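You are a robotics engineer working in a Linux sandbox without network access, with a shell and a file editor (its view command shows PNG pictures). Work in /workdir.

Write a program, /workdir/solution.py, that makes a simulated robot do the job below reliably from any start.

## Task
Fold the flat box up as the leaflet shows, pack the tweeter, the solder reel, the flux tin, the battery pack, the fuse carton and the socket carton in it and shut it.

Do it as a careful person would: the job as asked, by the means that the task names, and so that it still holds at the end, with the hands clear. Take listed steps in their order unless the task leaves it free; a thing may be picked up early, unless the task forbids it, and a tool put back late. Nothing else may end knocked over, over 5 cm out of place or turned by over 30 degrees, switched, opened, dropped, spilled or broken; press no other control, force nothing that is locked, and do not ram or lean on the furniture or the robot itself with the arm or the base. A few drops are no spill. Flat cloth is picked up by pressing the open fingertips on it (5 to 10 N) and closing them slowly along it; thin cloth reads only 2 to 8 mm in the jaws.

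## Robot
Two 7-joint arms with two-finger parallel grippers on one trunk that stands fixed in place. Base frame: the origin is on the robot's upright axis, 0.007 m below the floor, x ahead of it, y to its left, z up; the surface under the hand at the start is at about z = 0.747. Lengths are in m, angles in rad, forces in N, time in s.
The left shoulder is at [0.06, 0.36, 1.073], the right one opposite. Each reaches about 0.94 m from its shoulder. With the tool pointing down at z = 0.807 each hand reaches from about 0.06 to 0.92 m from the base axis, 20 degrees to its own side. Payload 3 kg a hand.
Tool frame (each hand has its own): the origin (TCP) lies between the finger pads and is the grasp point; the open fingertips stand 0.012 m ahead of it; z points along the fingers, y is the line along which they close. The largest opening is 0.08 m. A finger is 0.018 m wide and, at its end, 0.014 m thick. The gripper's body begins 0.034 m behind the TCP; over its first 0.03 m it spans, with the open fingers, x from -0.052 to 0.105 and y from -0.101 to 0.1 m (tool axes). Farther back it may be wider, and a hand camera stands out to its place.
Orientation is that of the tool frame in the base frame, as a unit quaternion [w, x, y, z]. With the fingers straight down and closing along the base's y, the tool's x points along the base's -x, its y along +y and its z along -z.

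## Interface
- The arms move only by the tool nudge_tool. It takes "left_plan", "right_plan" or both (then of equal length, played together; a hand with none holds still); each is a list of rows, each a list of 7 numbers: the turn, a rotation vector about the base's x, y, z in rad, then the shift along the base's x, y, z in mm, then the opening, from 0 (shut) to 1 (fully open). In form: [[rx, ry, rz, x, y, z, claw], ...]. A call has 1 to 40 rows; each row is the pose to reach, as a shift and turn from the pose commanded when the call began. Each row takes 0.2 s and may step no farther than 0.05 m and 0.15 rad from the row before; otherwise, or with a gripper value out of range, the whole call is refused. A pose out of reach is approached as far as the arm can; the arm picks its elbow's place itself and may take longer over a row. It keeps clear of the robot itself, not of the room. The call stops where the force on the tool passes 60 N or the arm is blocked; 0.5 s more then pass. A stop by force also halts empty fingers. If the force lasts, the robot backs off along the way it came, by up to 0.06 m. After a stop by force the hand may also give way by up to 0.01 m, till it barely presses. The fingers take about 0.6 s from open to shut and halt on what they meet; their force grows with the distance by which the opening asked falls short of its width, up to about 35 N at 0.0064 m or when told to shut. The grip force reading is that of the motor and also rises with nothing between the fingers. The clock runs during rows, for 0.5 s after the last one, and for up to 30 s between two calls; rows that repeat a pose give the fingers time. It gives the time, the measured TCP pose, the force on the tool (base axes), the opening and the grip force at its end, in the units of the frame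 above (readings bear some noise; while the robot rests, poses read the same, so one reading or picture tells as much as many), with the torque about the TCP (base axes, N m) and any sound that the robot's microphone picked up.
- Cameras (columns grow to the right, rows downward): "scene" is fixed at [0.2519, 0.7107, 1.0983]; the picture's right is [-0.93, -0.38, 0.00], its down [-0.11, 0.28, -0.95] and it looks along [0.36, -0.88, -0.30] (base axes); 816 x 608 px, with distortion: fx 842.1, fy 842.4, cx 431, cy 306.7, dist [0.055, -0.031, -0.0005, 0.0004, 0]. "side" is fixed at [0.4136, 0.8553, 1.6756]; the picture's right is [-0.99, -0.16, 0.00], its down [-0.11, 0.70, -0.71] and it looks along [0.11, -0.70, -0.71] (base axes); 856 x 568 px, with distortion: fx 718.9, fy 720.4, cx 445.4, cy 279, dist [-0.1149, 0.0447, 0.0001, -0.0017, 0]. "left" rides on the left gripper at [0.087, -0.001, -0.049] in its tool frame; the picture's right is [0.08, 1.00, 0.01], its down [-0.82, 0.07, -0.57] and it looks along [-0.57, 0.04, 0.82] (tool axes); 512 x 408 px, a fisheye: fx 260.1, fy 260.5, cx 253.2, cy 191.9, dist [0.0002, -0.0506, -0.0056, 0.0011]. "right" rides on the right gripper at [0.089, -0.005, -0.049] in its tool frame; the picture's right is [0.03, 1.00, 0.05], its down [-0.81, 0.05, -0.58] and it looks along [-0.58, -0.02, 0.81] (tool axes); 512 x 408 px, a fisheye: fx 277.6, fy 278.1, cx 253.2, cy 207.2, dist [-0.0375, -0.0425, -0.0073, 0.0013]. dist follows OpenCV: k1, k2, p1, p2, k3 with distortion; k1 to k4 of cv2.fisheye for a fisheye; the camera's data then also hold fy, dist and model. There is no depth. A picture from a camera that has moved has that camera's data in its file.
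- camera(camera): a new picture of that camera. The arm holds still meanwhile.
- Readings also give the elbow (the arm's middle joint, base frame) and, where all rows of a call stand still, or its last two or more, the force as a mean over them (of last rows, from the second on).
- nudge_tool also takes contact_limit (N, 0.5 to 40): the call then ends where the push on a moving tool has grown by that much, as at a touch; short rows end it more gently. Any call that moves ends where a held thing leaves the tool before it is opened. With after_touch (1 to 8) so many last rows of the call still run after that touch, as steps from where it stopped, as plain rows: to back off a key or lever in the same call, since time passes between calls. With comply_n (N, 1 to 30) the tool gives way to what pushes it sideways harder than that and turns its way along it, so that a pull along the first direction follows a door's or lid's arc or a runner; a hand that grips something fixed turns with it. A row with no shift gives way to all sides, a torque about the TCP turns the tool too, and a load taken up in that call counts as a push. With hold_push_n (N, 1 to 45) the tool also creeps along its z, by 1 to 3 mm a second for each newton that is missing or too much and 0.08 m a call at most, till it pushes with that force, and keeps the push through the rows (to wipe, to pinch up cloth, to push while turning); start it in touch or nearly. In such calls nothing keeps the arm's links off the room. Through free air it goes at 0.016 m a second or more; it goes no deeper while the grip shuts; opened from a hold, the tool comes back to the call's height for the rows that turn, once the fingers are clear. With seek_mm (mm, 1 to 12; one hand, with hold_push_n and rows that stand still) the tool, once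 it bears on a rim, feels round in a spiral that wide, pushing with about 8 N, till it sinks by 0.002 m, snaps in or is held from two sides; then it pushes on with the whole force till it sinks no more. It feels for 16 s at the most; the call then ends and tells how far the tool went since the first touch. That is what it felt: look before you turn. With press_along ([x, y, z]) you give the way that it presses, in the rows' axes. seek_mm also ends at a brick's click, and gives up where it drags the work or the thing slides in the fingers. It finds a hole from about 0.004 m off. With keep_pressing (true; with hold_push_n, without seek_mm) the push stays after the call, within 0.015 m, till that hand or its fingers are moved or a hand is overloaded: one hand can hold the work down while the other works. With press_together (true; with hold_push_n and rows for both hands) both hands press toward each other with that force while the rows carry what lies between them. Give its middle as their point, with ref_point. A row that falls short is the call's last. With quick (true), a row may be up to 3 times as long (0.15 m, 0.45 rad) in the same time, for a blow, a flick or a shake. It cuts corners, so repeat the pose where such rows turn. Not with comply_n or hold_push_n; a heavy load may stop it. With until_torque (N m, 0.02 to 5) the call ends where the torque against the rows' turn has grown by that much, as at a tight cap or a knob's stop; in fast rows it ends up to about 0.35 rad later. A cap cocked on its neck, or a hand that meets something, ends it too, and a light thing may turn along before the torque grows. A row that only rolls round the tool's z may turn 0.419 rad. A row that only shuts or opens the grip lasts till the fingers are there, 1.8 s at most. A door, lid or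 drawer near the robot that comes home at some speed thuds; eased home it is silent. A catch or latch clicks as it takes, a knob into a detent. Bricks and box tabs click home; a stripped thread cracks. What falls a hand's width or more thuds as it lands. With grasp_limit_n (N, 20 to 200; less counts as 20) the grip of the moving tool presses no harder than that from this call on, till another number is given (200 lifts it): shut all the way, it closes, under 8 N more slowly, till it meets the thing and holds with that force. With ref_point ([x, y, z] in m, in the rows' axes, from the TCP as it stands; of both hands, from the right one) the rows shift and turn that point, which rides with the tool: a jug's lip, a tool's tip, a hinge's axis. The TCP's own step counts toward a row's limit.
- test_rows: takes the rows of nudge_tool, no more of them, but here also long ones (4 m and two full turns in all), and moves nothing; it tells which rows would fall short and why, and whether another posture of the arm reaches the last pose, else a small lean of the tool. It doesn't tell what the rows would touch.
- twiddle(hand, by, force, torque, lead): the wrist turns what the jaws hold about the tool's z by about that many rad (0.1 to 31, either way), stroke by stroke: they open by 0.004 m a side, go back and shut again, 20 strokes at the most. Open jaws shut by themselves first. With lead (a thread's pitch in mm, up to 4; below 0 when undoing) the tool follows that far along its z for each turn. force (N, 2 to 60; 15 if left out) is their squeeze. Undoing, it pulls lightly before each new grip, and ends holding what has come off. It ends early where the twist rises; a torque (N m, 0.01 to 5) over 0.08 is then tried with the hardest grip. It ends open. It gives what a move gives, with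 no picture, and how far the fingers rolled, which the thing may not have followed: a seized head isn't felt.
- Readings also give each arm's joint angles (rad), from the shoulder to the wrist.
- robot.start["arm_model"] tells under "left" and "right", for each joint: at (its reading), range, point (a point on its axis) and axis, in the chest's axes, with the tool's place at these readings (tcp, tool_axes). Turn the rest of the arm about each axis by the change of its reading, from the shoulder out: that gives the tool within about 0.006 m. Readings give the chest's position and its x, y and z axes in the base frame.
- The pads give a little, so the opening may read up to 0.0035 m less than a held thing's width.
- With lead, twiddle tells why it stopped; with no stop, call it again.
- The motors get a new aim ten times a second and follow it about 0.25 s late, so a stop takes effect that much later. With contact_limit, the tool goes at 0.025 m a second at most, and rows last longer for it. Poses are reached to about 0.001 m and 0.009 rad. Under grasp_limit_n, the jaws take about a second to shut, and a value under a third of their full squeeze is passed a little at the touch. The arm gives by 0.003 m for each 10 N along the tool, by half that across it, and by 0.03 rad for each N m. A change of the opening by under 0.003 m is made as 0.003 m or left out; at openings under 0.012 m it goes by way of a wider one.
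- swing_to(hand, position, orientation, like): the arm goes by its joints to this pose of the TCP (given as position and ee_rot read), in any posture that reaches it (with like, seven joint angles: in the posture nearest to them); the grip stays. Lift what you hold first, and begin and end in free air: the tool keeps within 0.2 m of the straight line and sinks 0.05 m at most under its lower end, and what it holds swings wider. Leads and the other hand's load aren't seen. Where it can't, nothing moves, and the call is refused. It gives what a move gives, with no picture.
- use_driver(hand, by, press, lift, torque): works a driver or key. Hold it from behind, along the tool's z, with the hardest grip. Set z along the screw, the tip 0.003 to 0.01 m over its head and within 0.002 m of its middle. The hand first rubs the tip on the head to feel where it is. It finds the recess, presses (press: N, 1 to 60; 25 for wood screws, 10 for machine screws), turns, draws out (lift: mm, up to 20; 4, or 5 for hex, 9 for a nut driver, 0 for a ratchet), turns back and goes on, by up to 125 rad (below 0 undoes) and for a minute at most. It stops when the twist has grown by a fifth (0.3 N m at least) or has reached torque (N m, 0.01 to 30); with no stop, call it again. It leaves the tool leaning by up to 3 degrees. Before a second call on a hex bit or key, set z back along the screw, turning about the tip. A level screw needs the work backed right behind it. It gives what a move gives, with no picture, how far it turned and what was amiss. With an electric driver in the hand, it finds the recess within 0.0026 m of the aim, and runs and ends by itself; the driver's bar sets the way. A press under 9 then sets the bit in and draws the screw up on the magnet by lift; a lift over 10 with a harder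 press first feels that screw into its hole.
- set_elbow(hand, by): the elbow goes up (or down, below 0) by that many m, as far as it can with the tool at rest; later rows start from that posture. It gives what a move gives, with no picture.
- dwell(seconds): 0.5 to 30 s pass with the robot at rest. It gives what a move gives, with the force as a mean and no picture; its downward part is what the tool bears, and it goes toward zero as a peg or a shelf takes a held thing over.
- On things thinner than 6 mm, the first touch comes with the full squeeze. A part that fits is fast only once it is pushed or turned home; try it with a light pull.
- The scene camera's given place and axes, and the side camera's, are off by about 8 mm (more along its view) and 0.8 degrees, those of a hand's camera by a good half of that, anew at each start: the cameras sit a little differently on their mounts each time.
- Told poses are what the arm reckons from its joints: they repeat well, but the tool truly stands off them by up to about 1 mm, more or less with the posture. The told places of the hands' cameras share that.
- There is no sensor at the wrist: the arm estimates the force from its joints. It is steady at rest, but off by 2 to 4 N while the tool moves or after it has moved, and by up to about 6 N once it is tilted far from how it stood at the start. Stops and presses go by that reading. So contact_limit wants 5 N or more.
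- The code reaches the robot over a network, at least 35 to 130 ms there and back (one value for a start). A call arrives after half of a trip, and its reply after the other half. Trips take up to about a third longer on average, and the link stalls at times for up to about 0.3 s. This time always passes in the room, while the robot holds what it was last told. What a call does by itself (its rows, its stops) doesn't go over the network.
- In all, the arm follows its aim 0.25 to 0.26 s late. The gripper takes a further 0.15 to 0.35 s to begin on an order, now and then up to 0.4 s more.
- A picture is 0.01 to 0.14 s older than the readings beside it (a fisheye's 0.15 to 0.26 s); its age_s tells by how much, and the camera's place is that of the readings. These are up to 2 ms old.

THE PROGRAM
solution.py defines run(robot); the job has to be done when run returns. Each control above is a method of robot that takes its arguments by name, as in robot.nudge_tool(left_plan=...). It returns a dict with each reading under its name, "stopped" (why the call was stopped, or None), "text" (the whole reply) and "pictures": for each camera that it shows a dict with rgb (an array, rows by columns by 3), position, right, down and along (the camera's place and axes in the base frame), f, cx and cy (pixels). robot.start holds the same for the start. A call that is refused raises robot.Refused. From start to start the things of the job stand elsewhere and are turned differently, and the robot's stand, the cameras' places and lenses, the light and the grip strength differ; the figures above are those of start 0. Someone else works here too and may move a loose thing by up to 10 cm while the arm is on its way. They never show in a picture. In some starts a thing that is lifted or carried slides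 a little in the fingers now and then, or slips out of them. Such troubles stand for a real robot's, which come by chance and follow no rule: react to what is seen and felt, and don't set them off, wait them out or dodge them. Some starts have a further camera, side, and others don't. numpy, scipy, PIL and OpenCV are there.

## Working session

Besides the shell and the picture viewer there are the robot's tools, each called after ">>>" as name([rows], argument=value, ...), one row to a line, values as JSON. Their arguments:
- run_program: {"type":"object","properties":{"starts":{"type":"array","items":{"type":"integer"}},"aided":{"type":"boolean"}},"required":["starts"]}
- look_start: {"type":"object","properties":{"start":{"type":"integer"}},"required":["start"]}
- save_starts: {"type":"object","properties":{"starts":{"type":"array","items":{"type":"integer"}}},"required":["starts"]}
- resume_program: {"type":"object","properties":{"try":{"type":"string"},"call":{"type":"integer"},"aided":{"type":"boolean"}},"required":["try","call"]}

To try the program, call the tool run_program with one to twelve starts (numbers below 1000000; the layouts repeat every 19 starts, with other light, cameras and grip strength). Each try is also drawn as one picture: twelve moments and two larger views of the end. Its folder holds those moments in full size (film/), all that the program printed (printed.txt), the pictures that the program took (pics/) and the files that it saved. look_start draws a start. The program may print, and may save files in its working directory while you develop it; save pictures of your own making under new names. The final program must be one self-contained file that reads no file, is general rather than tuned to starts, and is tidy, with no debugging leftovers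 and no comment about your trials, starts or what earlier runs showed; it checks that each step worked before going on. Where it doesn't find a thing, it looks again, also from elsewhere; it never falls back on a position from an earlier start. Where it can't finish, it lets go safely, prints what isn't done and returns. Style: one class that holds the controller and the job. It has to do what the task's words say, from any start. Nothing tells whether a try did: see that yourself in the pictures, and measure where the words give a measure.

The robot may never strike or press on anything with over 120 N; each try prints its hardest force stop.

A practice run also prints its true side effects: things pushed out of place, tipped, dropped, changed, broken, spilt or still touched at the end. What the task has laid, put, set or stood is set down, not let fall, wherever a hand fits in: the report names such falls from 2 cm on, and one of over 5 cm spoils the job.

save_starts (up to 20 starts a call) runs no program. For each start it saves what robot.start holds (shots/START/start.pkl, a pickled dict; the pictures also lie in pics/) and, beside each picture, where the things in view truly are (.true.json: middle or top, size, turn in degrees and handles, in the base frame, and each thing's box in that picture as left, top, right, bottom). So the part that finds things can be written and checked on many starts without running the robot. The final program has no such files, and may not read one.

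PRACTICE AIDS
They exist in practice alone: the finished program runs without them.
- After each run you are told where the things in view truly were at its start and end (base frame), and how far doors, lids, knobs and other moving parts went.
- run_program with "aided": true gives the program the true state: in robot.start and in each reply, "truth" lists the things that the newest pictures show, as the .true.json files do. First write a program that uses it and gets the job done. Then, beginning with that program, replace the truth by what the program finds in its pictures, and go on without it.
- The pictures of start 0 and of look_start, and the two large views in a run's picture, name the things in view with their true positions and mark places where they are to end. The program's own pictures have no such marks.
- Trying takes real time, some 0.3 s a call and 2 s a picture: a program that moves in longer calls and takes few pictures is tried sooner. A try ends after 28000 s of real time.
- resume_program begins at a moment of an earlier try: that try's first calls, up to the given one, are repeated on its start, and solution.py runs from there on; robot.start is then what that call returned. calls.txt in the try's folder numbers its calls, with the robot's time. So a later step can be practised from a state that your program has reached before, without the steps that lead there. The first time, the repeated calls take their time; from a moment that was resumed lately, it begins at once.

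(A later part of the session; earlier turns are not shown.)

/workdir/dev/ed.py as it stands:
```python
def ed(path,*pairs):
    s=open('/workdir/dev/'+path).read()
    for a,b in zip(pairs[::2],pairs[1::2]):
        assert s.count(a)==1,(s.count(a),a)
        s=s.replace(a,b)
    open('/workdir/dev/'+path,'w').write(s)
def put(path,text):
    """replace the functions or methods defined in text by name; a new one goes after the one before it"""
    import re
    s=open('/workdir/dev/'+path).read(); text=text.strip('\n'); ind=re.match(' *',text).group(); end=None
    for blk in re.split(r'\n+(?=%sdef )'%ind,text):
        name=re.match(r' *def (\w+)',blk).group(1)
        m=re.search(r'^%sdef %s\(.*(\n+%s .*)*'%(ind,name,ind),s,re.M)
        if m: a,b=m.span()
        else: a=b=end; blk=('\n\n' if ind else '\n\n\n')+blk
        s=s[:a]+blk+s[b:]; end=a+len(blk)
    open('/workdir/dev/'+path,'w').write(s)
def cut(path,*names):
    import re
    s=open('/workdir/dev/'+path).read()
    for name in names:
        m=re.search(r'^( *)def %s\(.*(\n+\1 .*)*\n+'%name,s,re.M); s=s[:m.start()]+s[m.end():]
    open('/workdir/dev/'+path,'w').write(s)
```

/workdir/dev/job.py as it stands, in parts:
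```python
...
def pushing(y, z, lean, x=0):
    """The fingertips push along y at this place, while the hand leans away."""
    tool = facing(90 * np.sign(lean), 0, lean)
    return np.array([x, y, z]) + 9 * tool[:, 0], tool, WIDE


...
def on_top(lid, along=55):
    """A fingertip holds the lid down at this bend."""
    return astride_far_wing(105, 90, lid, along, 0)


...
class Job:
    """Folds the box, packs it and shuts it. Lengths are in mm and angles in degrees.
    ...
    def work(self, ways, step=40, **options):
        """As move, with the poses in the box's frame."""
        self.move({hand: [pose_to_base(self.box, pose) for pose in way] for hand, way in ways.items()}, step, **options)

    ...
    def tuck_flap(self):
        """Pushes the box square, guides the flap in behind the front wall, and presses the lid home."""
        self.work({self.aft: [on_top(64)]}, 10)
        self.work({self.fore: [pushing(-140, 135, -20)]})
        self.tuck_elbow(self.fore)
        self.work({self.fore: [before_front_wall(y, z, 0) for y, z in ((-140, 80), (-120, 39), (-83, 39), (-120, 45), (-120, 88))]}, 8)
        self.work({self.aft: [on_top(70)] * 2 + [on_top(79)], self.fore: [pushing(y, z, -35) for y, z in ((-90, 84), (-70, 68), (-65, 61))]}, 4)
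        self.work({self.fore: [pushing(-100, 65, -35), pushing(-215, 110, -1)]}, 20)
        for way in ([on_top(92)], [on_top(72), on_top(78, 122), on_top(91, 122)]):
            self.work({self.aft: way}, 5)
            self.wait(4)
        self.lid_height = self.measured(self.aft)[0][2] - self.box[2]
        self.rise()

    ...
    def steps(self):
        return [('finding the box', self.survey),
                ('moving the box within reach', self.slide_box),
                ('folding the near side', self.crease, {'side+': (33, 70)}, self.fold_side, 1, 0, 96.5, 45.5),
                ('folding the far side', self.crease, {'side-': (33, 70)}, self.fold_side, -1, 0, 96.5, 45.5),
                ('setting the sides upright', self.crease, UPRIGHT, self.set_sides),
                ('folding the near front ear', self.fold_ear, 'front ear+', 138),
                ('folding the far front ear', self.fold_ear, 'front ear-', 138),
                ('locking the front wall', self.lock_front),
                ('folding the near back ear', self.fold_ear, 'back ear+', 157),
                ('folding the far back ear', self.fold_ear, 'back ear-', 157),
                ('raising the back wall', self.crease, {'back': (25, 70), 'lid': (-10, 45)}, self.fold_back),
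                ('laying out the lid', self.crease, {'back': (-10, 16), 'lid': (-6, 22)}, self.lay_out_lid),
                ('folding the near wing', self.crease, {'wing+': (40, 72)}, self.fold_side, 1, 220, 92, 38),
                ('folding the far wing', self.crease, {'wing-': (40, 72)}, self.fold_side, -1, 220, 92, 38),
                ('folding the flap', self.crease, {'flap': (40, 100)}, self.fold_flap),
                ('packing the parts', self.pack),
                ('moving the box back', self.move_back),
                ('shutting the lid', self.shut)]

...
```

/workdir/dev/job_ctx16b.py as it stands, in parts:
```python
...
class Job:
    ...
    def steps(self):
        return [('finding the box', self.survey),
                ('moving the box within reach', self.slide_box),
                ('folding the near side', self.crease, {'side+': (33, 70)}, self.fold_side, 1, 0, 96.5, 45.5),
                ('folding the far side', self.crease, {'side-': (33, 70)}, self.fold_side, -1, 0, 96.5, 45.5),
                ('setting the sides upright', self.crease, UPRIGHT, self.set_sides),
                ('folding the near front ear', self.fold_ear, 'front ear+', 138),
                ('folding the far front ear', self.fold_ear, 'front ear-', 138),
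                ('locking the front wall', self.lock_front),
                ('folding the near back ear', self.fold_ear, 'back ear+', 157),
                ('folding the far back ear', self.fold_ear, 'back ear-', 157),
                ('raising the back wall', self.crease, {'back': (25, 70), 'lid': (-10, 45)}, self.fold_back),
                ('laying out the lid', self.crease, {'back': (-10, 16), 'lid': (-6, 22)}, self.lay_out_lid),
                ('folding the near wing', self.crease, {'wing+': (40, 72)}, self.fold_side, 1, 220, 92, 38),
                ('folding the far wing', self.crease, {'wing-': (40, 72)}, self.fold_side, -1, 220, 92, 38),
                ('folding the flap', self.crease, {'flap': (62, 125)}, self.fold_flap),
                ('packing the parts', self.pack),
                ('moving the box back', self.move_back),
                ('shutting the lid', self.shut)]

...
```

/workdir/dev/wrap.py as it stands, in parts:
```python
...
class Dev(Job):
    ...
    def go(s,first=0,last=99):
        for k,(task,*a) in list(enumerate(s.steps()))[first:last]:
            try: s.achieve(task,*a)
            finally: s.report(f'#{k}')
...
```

```bash
cd /workdir/dev; python - <<'EOF'
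from ed import *
ed('job.py',"{'flap': (62, 125)}","{'flap': (40, 100)}")
EOF
./R 135_start62/702:14:18; cat wrap.py; ls ../runs/135_start62/*.pkl | head -40
```

```text
import sys,pickle,warnings,traceback; sys.path.insert(0,'/workdir/dev'); warnings.simplefilter('ignore')
import job
from job import *
np.set_printoptions(precision=1,suppress=True,linewidth=200)
NAMES={'front wall':'front','wall top':'top','inner wall':'inner','back wall':'back','lid':'lid','lid flap':'flap'}
for a,b in(('side','side'),('front ear','front ear'),('back ear','back ear'),('lid wing','wing')): NAMES['right '+a]=b+'+'; NAMES['left '+a]=b+'-'
SH=lambda n:''.join(w[0] for w in n.split())+(n[-1] if n[-1] in'+-' else n[1])
class Proxy:
    def __init__(s,r,n): s.r=r; s.n=n; s.start=r.start; s.Refused=r.Refused; s.T={}; s.age={}; s.eat(r.start)
    def eat(s,x):
        for t in x.get('truth',[]): s.T[t['name']]=t; s.age[t['name']]=s.n
    def __getattr__(s,k):
        def f(**a):
            x=getattr(s.r,k)(**a); s.n+=1; s.eat(x)
            if 'clock' in x:
                s.clock=x['clock']; g=sys._getframe(1)
                while g.f_code.co_name in('move','work','wait','squeeze'): g=g.f_back
                j=getattr(s,'job',None); ex=[l for l in x['text'].split('\n') if not l.startswith(('left_','right_','chest','clock','left joints','right joints','stops so far','hardest press'))]
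                if ex and k!='swing_to': print('  !',s.n,g.f_code.co_name,[e[:90] for e in ex],file=open('rep.txt','a'))
                if j is not None and j.box is not None:
                    j.reply=x; t=f'{s.n} {s.clock:.0f}s {g.f_code.co_name}:{g.f_lineno}'
                    for h in HANDS:
                        if h+'_plan' in a or np.linalg.norm(x[h+'_contact_force'])>8: t+=f" {h[0]}{to_frame(j.box,j.measured(h)[0]).round()} f{(np.array(x[h+'_contact_force'])@axes_of(j.box)).round()} g{x[h+'_finger_gap']*1000:.0f}"
                    open('joints.txt','a').write(repr((s.n,g.f_code.co_name,[x[h+'_joint angles'] for h in HANDS],[x[h+'_elbow'] for h in HANDS]))+'\n')
                    open('log.txt','a').write(' '.join((t+' '+j.truth()).replace('. ',' ').replace('.]',']').split())+'\n')
            return x
        return f
class Dev(Job):
    def __init__(s,robot,state=None,call=None):
        n=0; robot.start.setdefault('arm_model',pickle.load(open('/workdir/shots/0/start.pkl','rb'))['arm_model'])
        if state: n=int(state.split('/')[1]); D=pickle.load(open(f'/workdir/runs/{state}.pkl','rb')); fresh='left_position' in robot.start; robot.start.update({} if fresh else D['reply'])
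        super().__init__(Proxy(robot,n)); s.robot.job=s; s.shown={}
        if state:
            s.clicks=D.get('heard','').count('click'); s.__dict__.update(D); s.robot.T={**D['T'],**s.robot.T}; s.robot.clock=robot.start['clock']
            s.parts={k:(p,ROUGH_SIZE if z[0]==56 else z) for k,(p,z) in s.parts.items()}
            s.views=[{**v,'rgb':np.float32(v['rgb']),'grey':np.float32(v['rgb']).mean(2)} for v in s.views]
            if call: s.robot.n=call; s.reply=robot.start; s.aim={h:s.measured(h) for h in HANDS}
    def true_angles(s):
        A={NAMES[n[9:]]:t['now'] for n,t in s.robot.T.items() if 'now' in t and n[9:] in NAMES}
        T,age=s.robot.T,s.robot.age; L='flat box lid'
        if age.get(L,0)>age.get('flat box back wall',0):
            b=T['flat box']; _,y,z=to_frame(np.r_[np.array(b['centre'])*1000,b['yaw']],np.array(T[L]['centre'])*1000)
            A['back']=np.degrees(np.arctan2(z,y-80.5)-np.arctan2(76.5*sind(A['lid']),45+76.5*cosd(A['lid'])))
        return A if s.fore=='left' else {k.translate({43:45,45:43}):v for k,v in A.items()}
    def truth(s):
        b=s.robot.T.get('flat box')
        if not b: return ''
        return f"b{to_frame(s.box,np.array(b['centre'])*1000).round()} y{(b['yaw']-s.box[3]+180)%360-180:.0f} "+(f"t{b['tilt']} " if b['tilt'] else '')+' '.join(f'{SH(k)}={v:.0f}' for k,v in s.true_angles().items() if abs(v-s.shown.get(k,0))>1.5 and not s.shown.update({k:v}))
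    def save(s,pre=''):
        D={k:v for k,v in s.__dict__.items() if k!='robot'}; D['tangles']=s.true_angles(); D['T']=dict(s.robot.T)
        D['views']=[{**v,'rgb':np.float16(v['rgb']),'grey':None} for v in s.views]
        D['reply']={k:v for k,v in s.reply.items() if k!='pictures'}
        pickle.dump(D,open(f'{pre}{s.robot.n}.pkl','wb'))
    def work(s,ways,*a,**k):
        if not getattr(s,'split',0): return super().work(ways,*a,**k)
        for i in range(0,max(map(len,ways.values())),s.split): super().work({h:w[i:i+s.split] or w[-1:] for h,w in ways.items()},*a,**k)
    def go(s,first=0,last=99):
        for k,(task,*a) in list(enumerate(s.steps()))[first:last]:
            try: s.achieve(task,*a)
            finally: s.report(f'#{k}')
    def inspect(s,*a,**k):
        new=not s.views
        try: return super().inspect(*a,**k)
        finally:
            if new and s.views: s.save()
    def close_up(s,hand,place):
        v=super().close_up(hand,place); s.views=[v]; s.save('c'); s.views=[]; return v
    def report(s,tag):
        A=s.true_angles(); s.__dict__.setdefault('told',{})
        print(s.robot.n,f'{s.robot.clock:.0f}s',tag,'%.2f'%agreement(s.views,s.box,s.angles),' '.join(s.truth().split()),' '.join(f'{SH(k)}={v:.0f}/{s.angles[k]:.0f}' for k,v in A.items() if abs(v-s.told.get(k,0))>2.5 and not s.told.update({k:v})),file=open('rep.txt','a'))
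        s.save()
../runs/135_start62/1057.pkl
../runs/135_start62/1245.pkl
../runs/135_start62/1253.pkl
../runs/135_start62/1265.pkl
../runs/135_start62/1270.pkl
../runs/135_start62/1340.pkl
../runs/135_start62/1360.pkl
../runs/135_start62/1380.pkl
../runs/135_start62/1399.pkl
../runs/135_start62/1421.pkl
../runs/135_start62/1441.pkl
../runs/135_start62/1459.pkl
../runs/135_start62/286.pkl
../runs/135_start62/305.pkl
../runs/135_start62/332.pkl
../runs/135_start62/356.pkl
../runs/135_start62/382.pkl
../runs/135_start62/411.pkl
../runs/135_start62/424.pkl
../runs/135_start62/438.pkl
../runs/135_start62/443.pkl
../runs/135_start62/458.pkl
../runs/135_start62/464.pkl
../runs/135_start62/516.pkl
../runs/135_start62/521.pkl
../runs/135_start62/525.pkl
../runs/135_start62/540.pkl
../runs/135_start62/547.pkl
../runs/135_start62/562.pkl
../runs/135_start62/569.pkl
../runs/135_start62/600.pkl
../runs/135_start62/612.pkl
../runs/135_start62/637.pkl
../runs/135_start62/671.pkl
../runs/135_start62/702.pkl
../runs/135_start62/738.pkl
../runs/135_start62/756.pkl
../runs/135_start62/787.pkl
../runs/135_start62/79.pkl
../runs/135_start62/828.pkl
```

>>> resume_program(try="135_start62", call=702, aided=true)

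```text
start 62: the program ran to its end; ended at 2766 s after 881 calls; force stops 1, the hardest at 60 N; side effects: none; picture: runs/136_start62/film.png
truly, at the start (base frame, m): flat box middle [0.532, 0.061, 0.736], turned -176.0 degrees; tweeter middle [0.587, 0.359, 0.745], turned 160.0 degrees; flat box inside top [0.532, 0.059, 0.738], turned -176.0 degrees; solder reel middle [0.679, -0.215, 0.745], turned 140.0 degrees; flux tin middle [0.504, 0.292, 0.744], turned -41.0 degrees; battery pack middle [0.394, -0.275, 0.742], turned -67.0 degrees; fuse carton middle [0.61, 0.291, 0.744], turned -178.0 degrees; socket carton middle [0.552, -0.312, 0.744], turned 127.0 degrees; flat box inner wall middle [0.521, 0.216, 0.736], turned to 0.0 degrees (shut 90.0, open 0.0); flat box wall top middle [0.523, 0.191, 0.736], turned to -0.0 degrees (shut 90.0, open 0.0); flat box front wall middle [0.525, 0.165, 0.736], turned to -0.0 degrees (shut 90.0, open 0.0); flat box left front ear middle [0.643, 0.176, 0.736], turned to -0.0 degrees (shut 90.0, open 0.0); flat box lid middle [0.546, -0.142, 0.736], turned to 0.0 degrees (shut 90.0, open 0.0); flat box lid flap middle [0.553, -0.236, 0.736], turned to 0.0 degrees (shut 90.0, open 0.0); flat box left lid wing middle [0.655, -0.137, 0.736], turned to 0.0 degrees (shut 90.0, open 0.0); flat box back wall middle [0.539, -0.043, 0.736], turned to -0.0 degrees (shut 90.0, open 0.0)
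truly, at the end (base frame, m): flat box middle [0.533, 0.208, 0.736], turned -173.0 degrees; tweeter middle [0.54, 0.167, 0.748], turned -173.0 degrees; flat box inside top [0.534, 0.206, 0.738], turned -173.0 degrees; solder reel middle [0.586, 0.187, 0.748], turned 98.0 degrees; flux tin middle [0.489, 0.163, 0.747], turned 8.0 degrees; battery pack middle [0.528, 0.23, 0.745], turned 7.0 degrees; fuse carton middle [0.472, 0.223, 0.747], turned -173.0 degrees; socket carton middle [0.587, 0.237, 0.747], turned -173.0 degrees; flat box left lid wing middle [0.627, 0.207, 0.81], turned to 86.4 degrees (shut 90.0, open 0.0); flat box lid middle [0.536, 0.184, 0.823], turned to 64.1 degrees (shut 90.0, open 0.0); flat box lid flap middle [0.527, 0.265, 0.861], turned to 49.0 degrees (shut 90.0, open 0.0); flat box left side middle [0.63, 0.219, 0.759], turned to 88.9 degrees (shut 90.0, open 0.0); flat box left back ear middle [0.614, 0.138, 0.759], turned to 88.9 degrees (shut 90.0, open 0.0); flat box wall top middle [0.524, 0.286, 0.781], turned to 85.8 degrees (shut 90.0, open 0.0); flat box back wall middle [0.543, 0.124, 0.759], turned to 82.2 degrees (shut 90.0, open 0.0); flat box front wall middle [0.524, 0.289, 0.759], turned to 89.4 degrees (shut 90.0, open 0.0)
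truly, parts that move: flat box inner wall turns from 90 (shut) to 0 (open) degrees: 0 at the start, 0 to 110.5 on the way, 93.2 at the end; flat box wall top turns from 90 (shut) to 0 (open) degrees: -0 at the start, -0 to 98.9 on the way, 85.8 at the end; flat box front wall turns from 90 (shut) to 0 (open) degrees: -0 at the start, -0.5 to 94.1 on the way, 89.4 at the end; flat box left front ear turns from 90 (shut) to 0 (open) degrees: -0 at the start, -5.7 to 139.2 on the way, 89.6 at the end; flat box lid turns from 90 (shut) to 0 (open) degrees: 0 at the start, -0.3 to 87.9 on the way, 64.1 at the end; flat box lid flap turns from 90 (shut) to 0 (open) degrees: 0 at the start, 0 to 123.3 on the way, 49 at the end; flat box left lid wing turns from 90 (shut) to 0 (open) degrees: 0 at the start, 0 to 104.4 on the way, 86.4 at the end; flat box back wall turns from 90 (shut) to 0 (open) degrees: -0 at the start, -0.1 to 90.6 on the way, 82.2 at the end
shutting the lid
```

```bash
cd /workdir/dev; cat ../runs/136_start62/printed.txt | cut -c1-200; cut -c1-220 ../runs/136_start62/rep.txt | grep -v close_gently | tail -30; cat H; ./H 136_start62 1500 | cut -c1-170 | head -120
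```

```text
shutting the lid
737 1233s #14 0.95 b[1. 2. 1.] y-0 fl=65/73
1459 2500s #15 0.00 b[2. 1. 1.] y-0 
1479 2534s #16 0.88 b[1. 2. 1.] y0 
1583 2766s #17 0.00 b[ 1. -55. 1.] y3 li=64/59 fl=49/64 w-=86/92 ba=82/85 w+=86/99 be+=89/90
#!/bin/bash
# H run n : log from the start of the shutting
a=$(grep "#16" ../runs/$1/rep.txt | cut -d' ' -f1); ./F $1 $((a+${3:-0})) $((a+$2)) | sed 's/set_back/sb/; s/tuck_wings/tw/; s/tuck_flap/tf/; s/grip_front_wall/gfw/' | cut -c1-150
1485 hover:259 l[0 -78 95] f[2 0 1] g30 b[1 2 1]
1489 gfw:726 l[-1 -78 22] f[0 1 0] g10 b[2 1 1] in=94
1490 hover:259 r[-56 256 212] f[2 -1 -3] b[2 1 1]
1491 hover:259 r[-67 272 182] f[1 -2 0] b[2 1 1]
1493 hover:259 r[-78 290 154] f[1 -1 -4] b[2 1 1]
1494 hover:259 r[-89 306 124] f[2 0 -2] b[2 1 1]
1495 hover:259 r[-100 324 95] f[1 -2 -3] b[2 1 1]
1498 sb:924 l[-1 -78 22] f[2 -1 10] g10 b[1 1 1]
1499 sb:926 l[-2 -78 22] f[1 -1 9] g10 r[-100 238 106] f[0 1 -4] b[1 1 1]
1500 sb:926 l[-2 -78 22] f[1 0 9] g10 r[-100 30 171] f[2 -1 -1] b[1 1 1] li=25 ba=90
1501 sb:927 l[-2 -78 22] f[1 -1 9] g10 b[1 1 1]
1502 sb:928 l[-2 -78 22] f[2 -1 10] g10 r[-100 163 165] f[-1 -2 -4] b[1 1 1]
1503 sb:928 l[-2 -78 22] f[1 -1 9] g10 r[-100 233 113] f[0 -2 -2] b[1 1 1]
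1504 tw:944 l[-2 -78 22] f[1 1 8] g10 r[-86 183 134] f[0 -1 -1] b[1 2 1] li=10 ba=45
1505 tw:945 l[-1 -150 111] f[2 1 0] b[2 1 1]
1507 tw:947 l[177 157 123] f[0 0 0] b[2 1 1]
1508 tw:950 l[137 158 123] f[9 -1 0] g79 r[-51 183 135] f[-11 1 -4] b[8 0 1] w-=88 w+=118
1509 tw:953 l[137 -31 110] f[9 0 -1] g78 r[-52 5 138] f[-7 2 2] b[3 -22 1] y3 li=57 w-=96 ba=68 w+=106
1510 tw:955 l[137 -36 105] f[10 -1 -2] g78 r[-52 0 134] f[-7 1 4] b[2 -21 1] y3 li=59 w-=98
1511 tw:955 l[137 -41 101] f[9 -2 0] g79 r[-52 -3 131] f[-5 0 4] b[1 -17 1] y3 ba=72 w+=104 be-=104
1512 tw:955 l[138 -44 98] f[9 -2 2] g79 r[-52 -7 128] f[-7 1 7] b[1 -16 1] y4 ba=74 be-=114 s-=90
1513 tw:955 l[137 -48 94] f[10 -5 1] g78 r[-53 -9 124] f[-8 1 10] b[0 -14 1] y4 w-=100 ba=76 w+=102 be-=121
1514 tw:955 l[138 -51 91] f[10 -4 6] g79 r[-53 -13 122] f[-9 1 14] b[-1 -15 1] y4 s-=92
1515 part_hands:279 l[181 -50 87] f[1 0 -1] r[-65 -13 112] f[3 -1 -2] b[-6 -15 1] y2 li=58 w-=86 ba=82 w+=86 be-=91 s-=89
1516 free_wings:967 l[40 -158 55] f[2 1 -1] b[-7 -17 1] y3 li=56
1517 free_wings:969 l[40 -138 34] f[2 1 0] b[-7 -18 1] y3 ba=83
1518 free_wings:971 r[-65 -16 108] f[2 -1 0] b[-7 -19 1] y3
1519 free_wings:971 r[-64 -19 102] f[1 -1 0] b[-6 -19 1] y3 ba=86
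1520 free_wings:971 r[-65 -21 98] f[1 0 -1] b[-7 -19 1] y3 li=58 ba=88
1521 free_wings:971 r[-64 -23 92] f[0 -1 2] b[-7 -19 1] y3
1522 free_wings:969 l[40 -133 34] f[1 1 -1] b[-7 -19 1] y3
1523 free_wings:969 l[40 -128 35] f[2 1 -1] b[-7 -19 1] y3
1524 free_wings:969 l[40 -123 35] f[2 1 -2] b[-7 -20 1] y3
1525 free_wings:969 l[39 -118 35] f[3 0 -1] b[-7 -20 1] y3
1526 free_wings:969 l[39 -112 35] f[2 0 -1] b[-7 -20 1] y3
1527 free_wings:969 l[39 -109 35] f[1 -2 -1] b[-8 -17 1] y3 ba=90
1528 free_wings:969 l[39 -103 35] f[2 -1 0] b[-8 -11 1] y4 li=60
1529 free_wings:972 l[39 -143 56] f[2 1 -1] b[-9 -12 1] y4
1530 tw:960 r[-65 -29 72] f[1 -1 1] b[-10 -11 1] y4 li=77
1531 tw:961 b[-10 -11 1] y4
1532 tw:962 r[-65 45 78] f[2 -2 0] b[-9 -12 1] y4 li=62 ba=81 be-=89
1533 tw:963 l[139 -130 90] f[0 -1 0] b[-9 -15 1] y4 be+=89
1534 tf:976 r[-66 42 73] f[0 -1 2] b[-10 -14 1] y4 li=65 ba=82
1535 tf:977 l[0 -148 133] f[2 2 -1] b[-10 -14 1] y4
1538 tf:979 l[0 -128 83] f[2 2 0] b[-8 1 1] y2 ba=90
1539 tf:980 l[-1 -75 57] f[2 -4 1] r[-66 38 63] f[2 4 6] b[-10 7 1] li=76 fl=88
1540 tf:981 l[-1 -225 110] f[1 1 0] b[-9 7 1] li=79 fl=65
1541 tf:983 r[-65 35 51] f[3 1 10] b[-9 7 1] li=86
1542 tf:984 r[-65 35 51] f[3 2 9] b[-9 7 1]
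1543 tf:983 r[-65 -33 51] f[2 -2 9] b[-8 -57 1] fl=31
1544 tf:984 r[-65 -33 51] f[2 -2 9] b[-8 -57 1]
1545 rise:273 l[-1 -224 110] f[1 1 0] r[-65 -32 110] f[2 -2 -3] b[-8 -64 1] y1 li=63 fl=50 ba=82
1553 shut:915 l[0 -169 157] f[1 2 -1] b[0 1 1]
1554 shut:916 r[-64 41 152] f[-1 0 -2] b[0 1 1]
1555 tf:976 r[-65 41 72] f[0 -2 2] b[0 6 1] y-1 li=73 ba=84
1556 tf:977 l[0 -148 132] f[2 0 -1] b[0 6 1] y-1
1558 tf:979 l[0 -128 83] f[3 2 -1] b[-2 4 1] y-1
1559 tf:980 l[0 -75 57] f[2 -4 1] r[-66 38 63] f[0 4 8] b[-2 6 1] li=80 fl=82
1560 tf:981 l[0 -225 110] f[3 2 1] b[-2 6 1] li=84 fl=64 ba=86
1561 tf:983 r[-65 34 51] f[3 -1 8] b[-2 7 1] li=88 ba=88
1562 tf:984 r[-65 34 51] f[2 -1 8] b[-2 7 1]
1563 tf:983 r[-65 -33 51] f[1 -2 7] b[-1 -50 1] y3 fl=32
1564 tf:984 b[-1 -50 1] y3
1565 rise:273 l[0 -224 110] f[2 2 0] r[-65 -31 110] f[0 -1 -4] b[1 -56 1] y3 li=64 fl=50 ba=82
1572 shut:915 l[0 -168 157] f[2 2 -1] b[1 1 1]
1573 shut:916 r[-65 42 152] f[2 0 -3] b[1 1 1]
1574 tf:976 r[-65 42 72] f[1 -1 1] b[1 6 1] y-1 li=73 ba=84
1575 tf:977 l[0 -149 132] f[1 1 0] b[1 5 1] y-1
1576 tf:979 l[0 -128 83] f[3 0 -2] b[-1 4 1]
1577 tf:980 l[-1 -74 57] f[2 -5 2] r[-66 38 62] f[1 5 7] b[-2 5 1] li=80 fl=86
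1578 tf:981 l[0 -224 109] f[2 1 0] b[-1 5 1] y-1 li=83 fl=64 ba=86
1579 tf:983 r[-65 35 51] f[2 -1 8] b[-1 6 1] y-1 li=87 ba=90
1580 tf:984 r[-65 35 51] f[2 -2 8] b[-2 6 1] y-1
1581 tf:983 r[-65 -33 51] f[2 2 10] b[0 -48 1] y2 fl=30
1582 tf:984 r[-65 -33 51] f[2 1 9] b[0 -48 1] y2
1583 rise:273 l[0 -224 111] f[1 1 0] r[-64 -31 110] f[0 -3 -3] b[1 -55 1] y3 li=64 fl=49 ba=82
```

View /workdir/runs/136_start62/film.png

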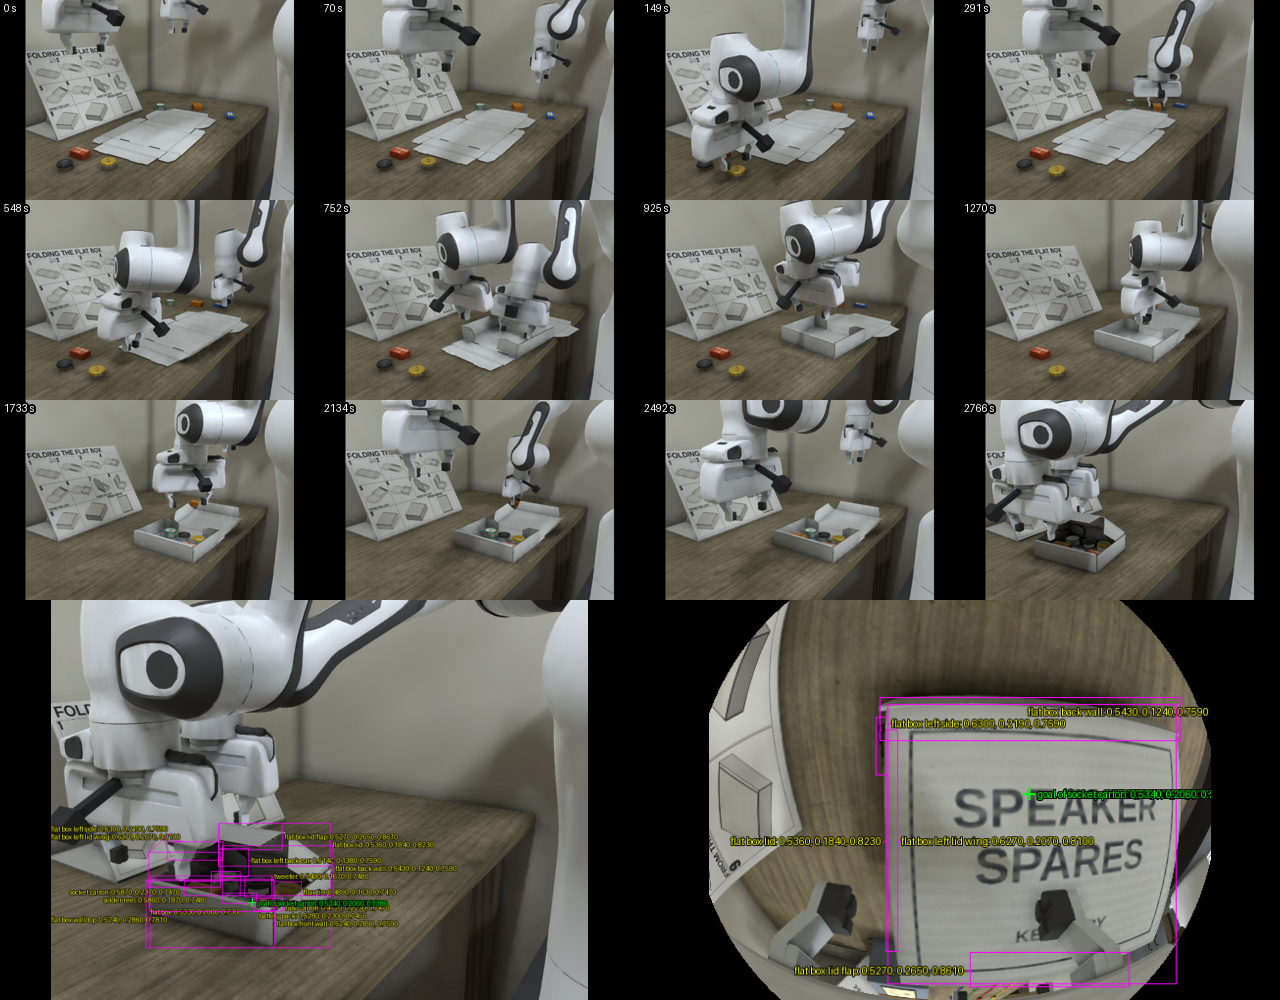

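```bash
cd /workdir/dev; python - <<'EOF'
from ed import *
ed('job.py',"""        self.work({self.aft: [on_top(70)] * 2 + [on_top(79)], self.fore: [pushing(y, z, -35) for y, z in ((-90, 84), (-70, 68), (-65, 61))]}, 4)
""","""        self.work({self.aft: [on_top(lid) for lid in (70, 72, 74, 78, 81)],
                   self.fore: [pushing(y, z, -35) for y, z in ((-92, 78), (-68, 63), (-55, 61), (-59, 61), (-66, 61))]}, 4)
""")
EOF
cat > ../solution.py <<'EOF'
import sys; sys.path.insert(0,'/workdir/dev')
from wrap import *
def run(robot):
    job.ATTEMPTS=3
    j=Dev(robot,'135_start62/702')
    tf=j.tuck_flap
    def t(): j.split=1; tf(); j.split=0
    j.tuck_flap=t
    try: j.go(14,15); j.loose=(); j.go(17,18)
    except (RuntimeError,TimeoutError) as e: print(e)
EOF
```

```text
(no output)
```

>>> resume_program(try="135_start62", call=702, aided=true)

```text
start 62: the program crashed; ended at 1232 s after 34 calls; force stops 0; side effects: none; picture: runs/137_start62/film.png
truly, at the start (base frame, m): flat box middle [0.532, 0.061, 0.736], turned -176.0 degrees; tweeter middle [0.587, 0.359, 0.745], turned 160.0 degrees; flat box inside top [0.532, 0.059, 0.738], turned -176.0 degrees; solder reel middle [0.679, -0.215, 0.745], turned 140.0 degrees; flux tin middle [0.504, 0.292, 0.744], turned -41.0 degrees; battery pack middle [0.394, -0.275, 0.742], turned -67.0 degrees; fuse carton middle [0.61, 0.291, 0.744], turned -178.0 degrees; socket carton middle [0.552, -0.312, 0.744], turned 127.0 degrees; flat box inner wall middle [0.521, 0.216, 0.736], turned to 0.0 degrees (shut 90.0, open 0.0); flat box wall top middle [0.523, 0.191, 0.736], turned to -0.0 degrees (shut 90.0, open 0.0); flat box front wall middle [0.525, 0.165, 0.736], turned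 to -0.0 degrees (shut 90.0, open 0.0); flat box left front ear middle [0.643, 0.176, 0.736], turned to -0.0 degrees (shut 90.0, open 0.0); flat box lid middle [0.546, -0.142, 0.736], turned to 0.0 degrees (shut 90.0, open 0.0); flat box lid flap middle [0.553, -0.236, 0.736], turned to 0.0 degrees (shut 90.0, open 0.0); flat box left lid wing middle [0.655, -0.137, 0.736], turned to 0.0 degrees (shut 90.0, open 0.0); flat box back wall middle [0.539, -0.043, 0.736], turned to -0.0 degrees (shut 90.0, open 0.0)
truly, at the end (base frame, m): flat box middle [0.429, 0.064, 0.736], turned 178.0 degrees; tweeter middle [0.587, 0.359, 0.745], turned 160.0 degrees; flat box inside top [0.429, 0.062, 0.738], turned 178.0 degrees; solder reel middle [0.68, -0.3, 0.745], turned 136.0 degrees; flux tin middle [0.496, 0.34, 0.744], turned -35.0 degrees; battery pack middle [0.48, -0.392, 0.742], turned -5.0 degrees; fuse carton middle [0.61, 0.291, 0.744], turned -178.0 degrees; socket carton middle [0.575, -0.356, 0.744], turned -179.0 degrees; flat box wall top middle [0.432, 0.142, 0.781], turned to 86.6 degrees (shut 90.0, open 0.0); flat box lid flap middle [0.42, -0.219, 0.779], turned to 64.8 degrees (shut 90.0, open 0.0); flat box front wall middle [0.432, 0.146, 0.759], turned to 89.4 degrees (shut 90.0, open 0.0); flat box inner wall middle [0.432, 0.138, 0.759], turned to 92.4 degrees (shut 90.0, open 0.0); flat box left side middle [0.526, 0.061, 0.759], turned to 89.1 degrees (shut 90.0, open 0.0); flat box left lid wing middle [0.525, -0.143, 0.765], turned to 54.7 degrees (shut 90.0, open 0.0); flat box lid middle [0.423, -0.138, 0.751], turned to 3.5 degrees (shut 90.0, open 0.0); flat box right lid wing middle [0.319, -0.136, 0.764], turned to 48.1 degrees (shut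 90.0, open 0.0)
truly, parts that move: flat box inner wall turns from 90 (shut) to 0 (open) degrees: 0 at the start, 0 to 92.4 on the way, 92.4 at the end; flat box wall top turns from 90 (shut) to 0 (open) degrees: -0 at the start, -0 to 86.6 on the way, 86.6 at the end; flat box front wall turns from 90 (shut) to 0 (open) degrees: -0 at the start, -0 to 89.4 on the way, 89.4 at the end; flat box left front ear turns from 90 (shut) to 0 (open) degrees: -0 at the start, -0 to -0 on the way, -0 at the end; flat box lid turns from 90 (shut) to 0 (open) degrees: 0 at the start, 0 to 3.6 on the way, 3.5 at the end; flat box lid flap turns from 90 (shut) to 0 (open) degrees: 0 at the start, 0 to 122.8 on the way, 64.8 at the end; flat box left lid wing turns from 90 (shut) to 0 (open) degrees: 0 at the start, 0 to 54.7 on the way, 54.7 at the end; flat box back wall turns from 90 (shut) to 0 (open) degrees: -0 at the start, -0 to 5.3 on the way, 5.3 at the end
Traceback (most recent call last):
  File "/workdir/dev/wrap.py", line 59, in go
    try: s.achieve(task,*a)
         ~~~~~~~~~^^^^^^^^^
  File "/workdir/dev/job.py", line 310, in achieve
    if step(*arguments):
       ~~~~^^^^^^^^^^^^
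  File "/workdir/dev/job.py", line 657, in crease
    self.inspect()
    ~~~~~~~~~~~~^^
  File "/workdir/dev/wrap.py", line 65, in inspect
    if new and s.views: s.save()
                        ~~~~~~^^
  File "/workdir/dev/wrap.py", line 53, in save
    pickle.dump(D,open(f'{pre}{s.robot.n}.pkl','wb'))
    ~~~~~~~~~~~^^^^^^^^^^^^^^^^^^^^^^^^^^^^^^^^^^^^^^
AttributeError: Can't get local object 'run.<locals>.t'

During handling of the above exception, another exception occurred:

Traceback (most recent call last):
  File "solution.py", line 9, in run
    try: j.go(14,15); j.loose=(); j.go(17,18)
         ~~~~^^^^^^^
  File "/workdir/dev/wrap.py", line 60, in go
    finally: s.report(f'#{k}')
             ~~~~~~~~^^^^^^^^^
  File "/workdir/dev/wrap.py", line 71, in report
    s.save()
    ~~~~~~^^
  File "/workdir/dev/wrap.py", line 53, in save
    pickle.dump(D,open(f'{pre}{s.robot.n}.pkl','wb'))
    ~~~~~~~~~~~^^^^^^^^^^^^^^^^^^^^^^^^^^^^^^^^^^^^^^
AttributeError: Can't get local object 'run.<locals>.t'
```

```bash
cd /workdir/dev; cat > ../solution.py <<'EOF'
import sys; sys.path.insert(0,'/workdir/dev')
from wrap import *
def t(j): j.split=1; Job.tuck_flap(j); j.split=0
Dev.tuck_flap=t
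def run(robot):
    job.ATTEMPTS=3
    j=Dev(robot,'135_start62/702')
    try: j.go(14,15); j.loose=(); j.go(16,18)
    except (RuntimeError,TimeoutError) as e: print(e)
EOF
cp ../solution.py t62.py
```

```text
(no output)
```

>>> resume_program(try="135_start62", call=702, aided=true)

```text
start 62: the program ran to its end; ended at 1353 s after 119 calls; force stops 0; side effects: none; picture: runs/138_start62/film.png
truly, at the start (base frame, m): flat box middle [0.532, 0.061, 0.736], turned -176.0 degrees; tweeter middle [0.587, 0.359, 0.745], turned 160.0 degrees; flat box inside top [0.532, 0.059, 0.738], turned -176.0 degrees; solder reel middle [0.679, -0.215, 0.745], turned 140.0 degrees; flux tin middle [0.504, 0.292, 0.744], turned -41.0 degrees; battery pack middle [0.394, -0.275, 0.742], turned -67.0 degrees; fuse carton middle [0.61, 0.291, 0.744], turned -178.0 degrees; socket carton middle [0.552, -0.312, 0.744], turned 127.0 degrees; flat box inner wall middle [0.521, 0.216, 0.736], turned to 0.0 degrees (shut 90.0, open 0.0); flat box wall top middle [0.523, 0.191, 0.736], turned to -0.0 degrees (shut 90.0, open 0.0); flat box front wall middle [0.525, 0.165, 0.736], turned to -0.0 degrees (shut 90.0, open 0.0); flat box left front ear middle [0.643, 0.176, 0.736], turned to -0.0 degrees (shut 90.0, open 0.0); flat box lid middle [0.546, -0.142, 0.736], turned to 0.0 degrees (shut 90.0, open 0.0); flat box lid flap middle [0.553, -0.236, 0.736], turned to 0.0 degrees (shut 90.0, open 0.0); flat box left lid wing middle [0.655, -0.137, 0.736], turned to 0.0 degrees (shut 90.0, open 0.0); flat box back wall middle [0.539, -0.043, 0.736], turned to -0.0 degrees (shut 90.0, open 0.0)
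truly, at the end (base frame, m): flat box middle [0.526, 0.031, 0.736], turned 180.0 degrees; tweeter middle [0.587, 0.359, 0.745], turned 160.0 degrees; flat box inside top [0.526, 0.029, 0.738], turned 180.0 degrees; solder reel middle [0.681, -0.3, 0.745], turned 136.0 degrees; flux tin middle [0.496, 0.34, 0.744], turned -35.0 degrees; battery pack middle [0.48, -0.392, 0.742], turned -5.0 degrees; fuse carton middle [0.61, 0.291, 0.744], turned -178.0 degrees; socket carton middle [0.575, -0.356, 0.744], turned -179.0 degrees; flat box wall top middle [0.526, 0.11, 0.781], turned to 85.2 degrees (shut 90.0, open 0.0); flat box inner wall middle [0.526, 0.106, 0.76], turned to 93.9 degrees (shut 90.0, open 0.0); flat box front wall middle [0.526, 0.113, 0.759], turned to 89.4 degrees (shut 90.0, open 0.0); flat box lid flap middle [0.523, -0.25, 0.785], turned to 65.5 degrees (shut 90.0, open 0.0); flat box left lid wing middle [0.626, -0.172, 0.768], turned to 54.6 degrees (shut 90.0, open 0.0); flat box left side middle [0.622, 0.03, 0.759], turned to 89.1 degrees (shut 90.0, open 0.0); flat box right side middle [0.429, 0.032, 0.759], turned to 89.1 degrees (shut 90.0, open 0.0); flat box lid middle [0.524, -0.171, 0.754], turned to 4.4 degrees (shut 90.0, open 0.0)
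truly, parts that move: flat box inner wall turns from 90 (shut) to 0 (open) degrees: 0 at the start, 0 to 94.7 on the way, 93.9 at the end; flat box wall top turns from 90 (shut) to 0 (open) degrees: -0 at the start, -0 to 86.7 on the way, 85.2 at the end; flat box front wall turns from 90 (shut) to 0 (open) degrees: -0 at the start, -0 to 89.5 on the way, 89.4 at the end; flat box left front ear turns from 90 (shut) to 0 (open) degrees: -0 at the start, -0 to -0 on the way, -0 at the end; flat box lid turns from 90 (shut) to 0 (open) degrees: 0 at the start, 0 to 4.4 on the way, 4.4 at the end; flat box lid flap turns from 90 (shut) to 0 (open) degrees: 0 at the start, 0 to 125.3 on the way, 65.5 at the end; flat box left lid wing turns from 90 (shut) to 0 (open) degrees: 0 at the start, 0 to 54.7 on the way, 54.6 at the end; flat box back wall turns from 90 (shut) to 0 (open) degrees: -0 at the start, -0 to 5.3 on the way, 5.3 at the end
Setback in shutting the lid: stopped in row 5 (right hand): the force on the tool changed by as much as was asked; the commanded pose now lies on the row's line, as far along as the tool got
Setback in shutting the lid: stopped in row 5 (right hand): the force on the tool changed by as much as was asked; the commanded pose now lies on the row's line, as far along as the tool got
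Setback in shutting the lid: stopped in row 6 (right hand): the force on the tool changed by as much as was asked; the commanded pose now lies on the row's line, as far along as the tool got
shutting the lid
```

```bash
cd /workdir/dev; cut -c1-220 ../runs/138_start62/rep.txt; ./H 138_start62 110 24 | cut -c1-130
```

```text
736 1234s #14 0.95 b[2. 2. 1.] y1 fl=66/73
747 1257s #16 0.84 b[1. 1. 1.] y0 
  ! 767 lower ['stopped in row 5 (right hand): the force on the tool changed by as much as was asked; the ']
  ! 793 lower ['stopped in row 5 (right hand): the force on the tool changed by as much as was asked; the ']
  ! 820 lower ['stopped in row 6 (right hand): the force on the tool changed by as much as was asked; the ']
821 1353s #17 0.00 b[1. 1. 1.] y1 in=94/89 to=85/89 ba=6/3
782 hover:259 l[0 -79 95] f[2 1 -1] g30 b[1 1 1]
786 gfw:726 l[0 -78 22] f[2 -1 0] g10 b[2 1 1]
787 hover:259 r[-55 257 211] f[1 -1 1] b[2 0 1]
788 hover:259 r[-66 274 182] f[0 -1 -1] b[3 0 1]
789 hover:259 r[-76 290 153] f[1 -2 -1] b[2 0 1]
790 hover:259 r[-88 307 123] f[-2 -1 -2] b[2 1 1]
791 hover:259 r[-98 324 94] f[-1 -1 -2] b[2 1 1]
794 rise:273 l[0 -78 110] f[1 1 0] g20 r[-99 324 110] f[1 0 -2] b[2 1 1]
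809 hover:259 l[0 -78 95] f[2 -1 -1] g30 b[1 2 1] y1
813 gfw:726 l[0 -77 22] f[1 2 -1] g10 b[1 1 1] y1
814 hover:259 r[-54 256 211] f[1 0 -2] b[2 1 1] y1
815 hover:259 r[-65 273 182] f[-1 -2 -1] b[2 1 1] y1
816 hover:259 r[-76 289 153] f[1 -1 -2] b[2 1 1] y1
817 hover:259 r[-87 306 123] f[-1 -2 -1] b[2 1 1] y1
818 hover:259 r[-98 323 94] f[3 -1 -2] b[1 1 1] y1
821 rise:273 l[0 -78 110] f[1 1 0] g20 r[-97 323 109] f[-1 -3 -2] b[1 1 1] y1
```

```bash
cd /workdir/dev; sed -i "s/j.go(14,15); j.loose/j.go(14,15); j.achieve('p',j.stow,'solder reel'); j.loose/" t62.py; cp t62.py ../solution.py
```

```text
(no output)
```

>>> resume_program(try="135_start62", call=702, aided=true)

```text
start 62: the program ran to its end; ended at 1680 s after 267 calls; force stops 0; side effects: none; picture: runs/139_start62/film.png
truly, at the start (base frame, m): flat box middle [0.532, 0.061, 0.736], turned -176.0 degrees; tweeter middle [0.587, 0.359, 0.745], turned 160.0 degrees; flat box inside top [0.532, 0.059, 0.738], turned -176.0 degrees; solder reel middle [0.679, -0.215, 0.745], turned 140.0 degrees; flux tin middle [0.504, 0.292, 0.744], turned -41.0 degrees; battery pack middle [0.394, -0.275, 0.742], turned -67.0 degrees; fuse carton middle [0.61, 0.291, 0.744], turned -178.0 degrees; socket carton middle [0.552, -0.312, 0.744], turned 127.0 degrees; flat box inner wall middle [0.521, 0.216, 0.736], turned to 0.0 degrees (shut 90.0, open 0.0); flat box wall top middle [0.523, 0.191, 0.736], turned to -0.0 degrees (shut 90.0, open 0.0); flat box front wall middle [0.525, 0.165, 0.736], turned to -0.0 degrees (shut 90.0, open 0.0); flat box left front ear middle [0.643, 0.176, 0.736], turned to -0.0 degrees (shut 90.0, open 0.0); flat box lid middle [0.546, -0.142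, 0.736], turned to 0.0 degrees (shut 90.0, open 0.0); flat box lid flap middle [0.553, -0.236, 0.736], turned to 0.0 degrees (shut 90.0, open 0.0); flat box left lid wing middle [0.655, -0.137, 0.736], turned to 0.0 degrees (shut 90.0, open 0.0); flat box back wall middle [0.539, -0.043, 0.736], turned to -0.0 degrees (shut 90.0, open 0.0)
truly, at the end (base frame, m): flat box middle [0.529, 0.029, 0.736], turned -179.0 degrees; tweeter middle [0.587, 0.359, 0.745], turned 160.0 degrees; flat box inside top [0.529, 0.027, 0.738], turned -179.0 degrees; solder reel middle [0.576, 0.011, 0.748], turned 111.0 degrees; flux tin middle [0.496, 0.34, 0.744], turned -35.0 degrees; battery pack middle [0.48, -0.392, 0.742], turned -5.0 degrees; fuse carton middle [0.61, 0.291, 0.744], turned -178.0 degrees; socket carton middle [0.575, -0.356, 0.744], turned -179.0 degrees; flat box left lid wing middle [0.633, -0.13, 0.814], turned to 54.7 degrees (shut 90.0, open 0.0); flat box left back ear middle [0.602, -0.043, 0.759], turned to 103.0 degrees (shut 90.0, open 0.0); flat box right side middle [0.432, 0.028, 0.759], turned to 88.9 degrees (shut 90.0, open 0.0); flat box lid middle [0.531, -0.141, 0.804], turned to 49.4 degrees (shut 90.0, open 0.0); flat box lid flap middle [0.531, -0.175, 0.882], turned to 65.6 degrees (shut 90.0, open 0.0); flat box left side middle [0.626, 0.03, 0.759], turned to 88.9 degrees (shut 90.0, open 0.0); flat box right lid wing middle [0.432, -0.131, 0.815], turned to 65.7 degrees (shut 90.0, open 0.0); flat box right back ear middle [0.458, -0.044, 0.759], turned to 102.9 degrees (shut 90.0, open 0.0)
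truly, parts that move: flat box inner wall turns from 90 (shut) to 0 (open) degrees: 0 at the start, 0 to 94.5 on the way, 94.5 at the end; flat box wall top turns from 90 (shut) to 0 (open) degrees: -0 at the start, -0 to 87.1 on the way, 83.9 at the end; flat box front wall turns from 90 (shut) to 0 (open) degrees: -0 at the start, -0 to 89.6 on the way, 89.4 at the end; flat box left front ear turns from 90 (shut) to 0 (open) degrees: -0 at the start, -0 to -0 on the way, -0 at the end; flat box lid turns from 90 (shut) to 0 (open) degrees: 0 at the start, 0 to 124.7 on the way, 49.4 at the end; flat box lid flap turns from 90 (shut) to 0 (open) degrees: 0 at the start, 0 to 124.4 on the way, 65.6 at the end; flat box left lid wing turns from 90 (shut) to 0 (open) degrees: 0 at the start, 0 to 97.1 on the way, 54.7 at the end; flat box back wall turns from 90 (shut) to 0 (open) degrees: -0 at the start, -0 to 45.2 on the way, 5.8 at the end
Setback in shutting the lid: the wings were missed
Setback in shutting the lid: the wings were missed
shutting the lid
```

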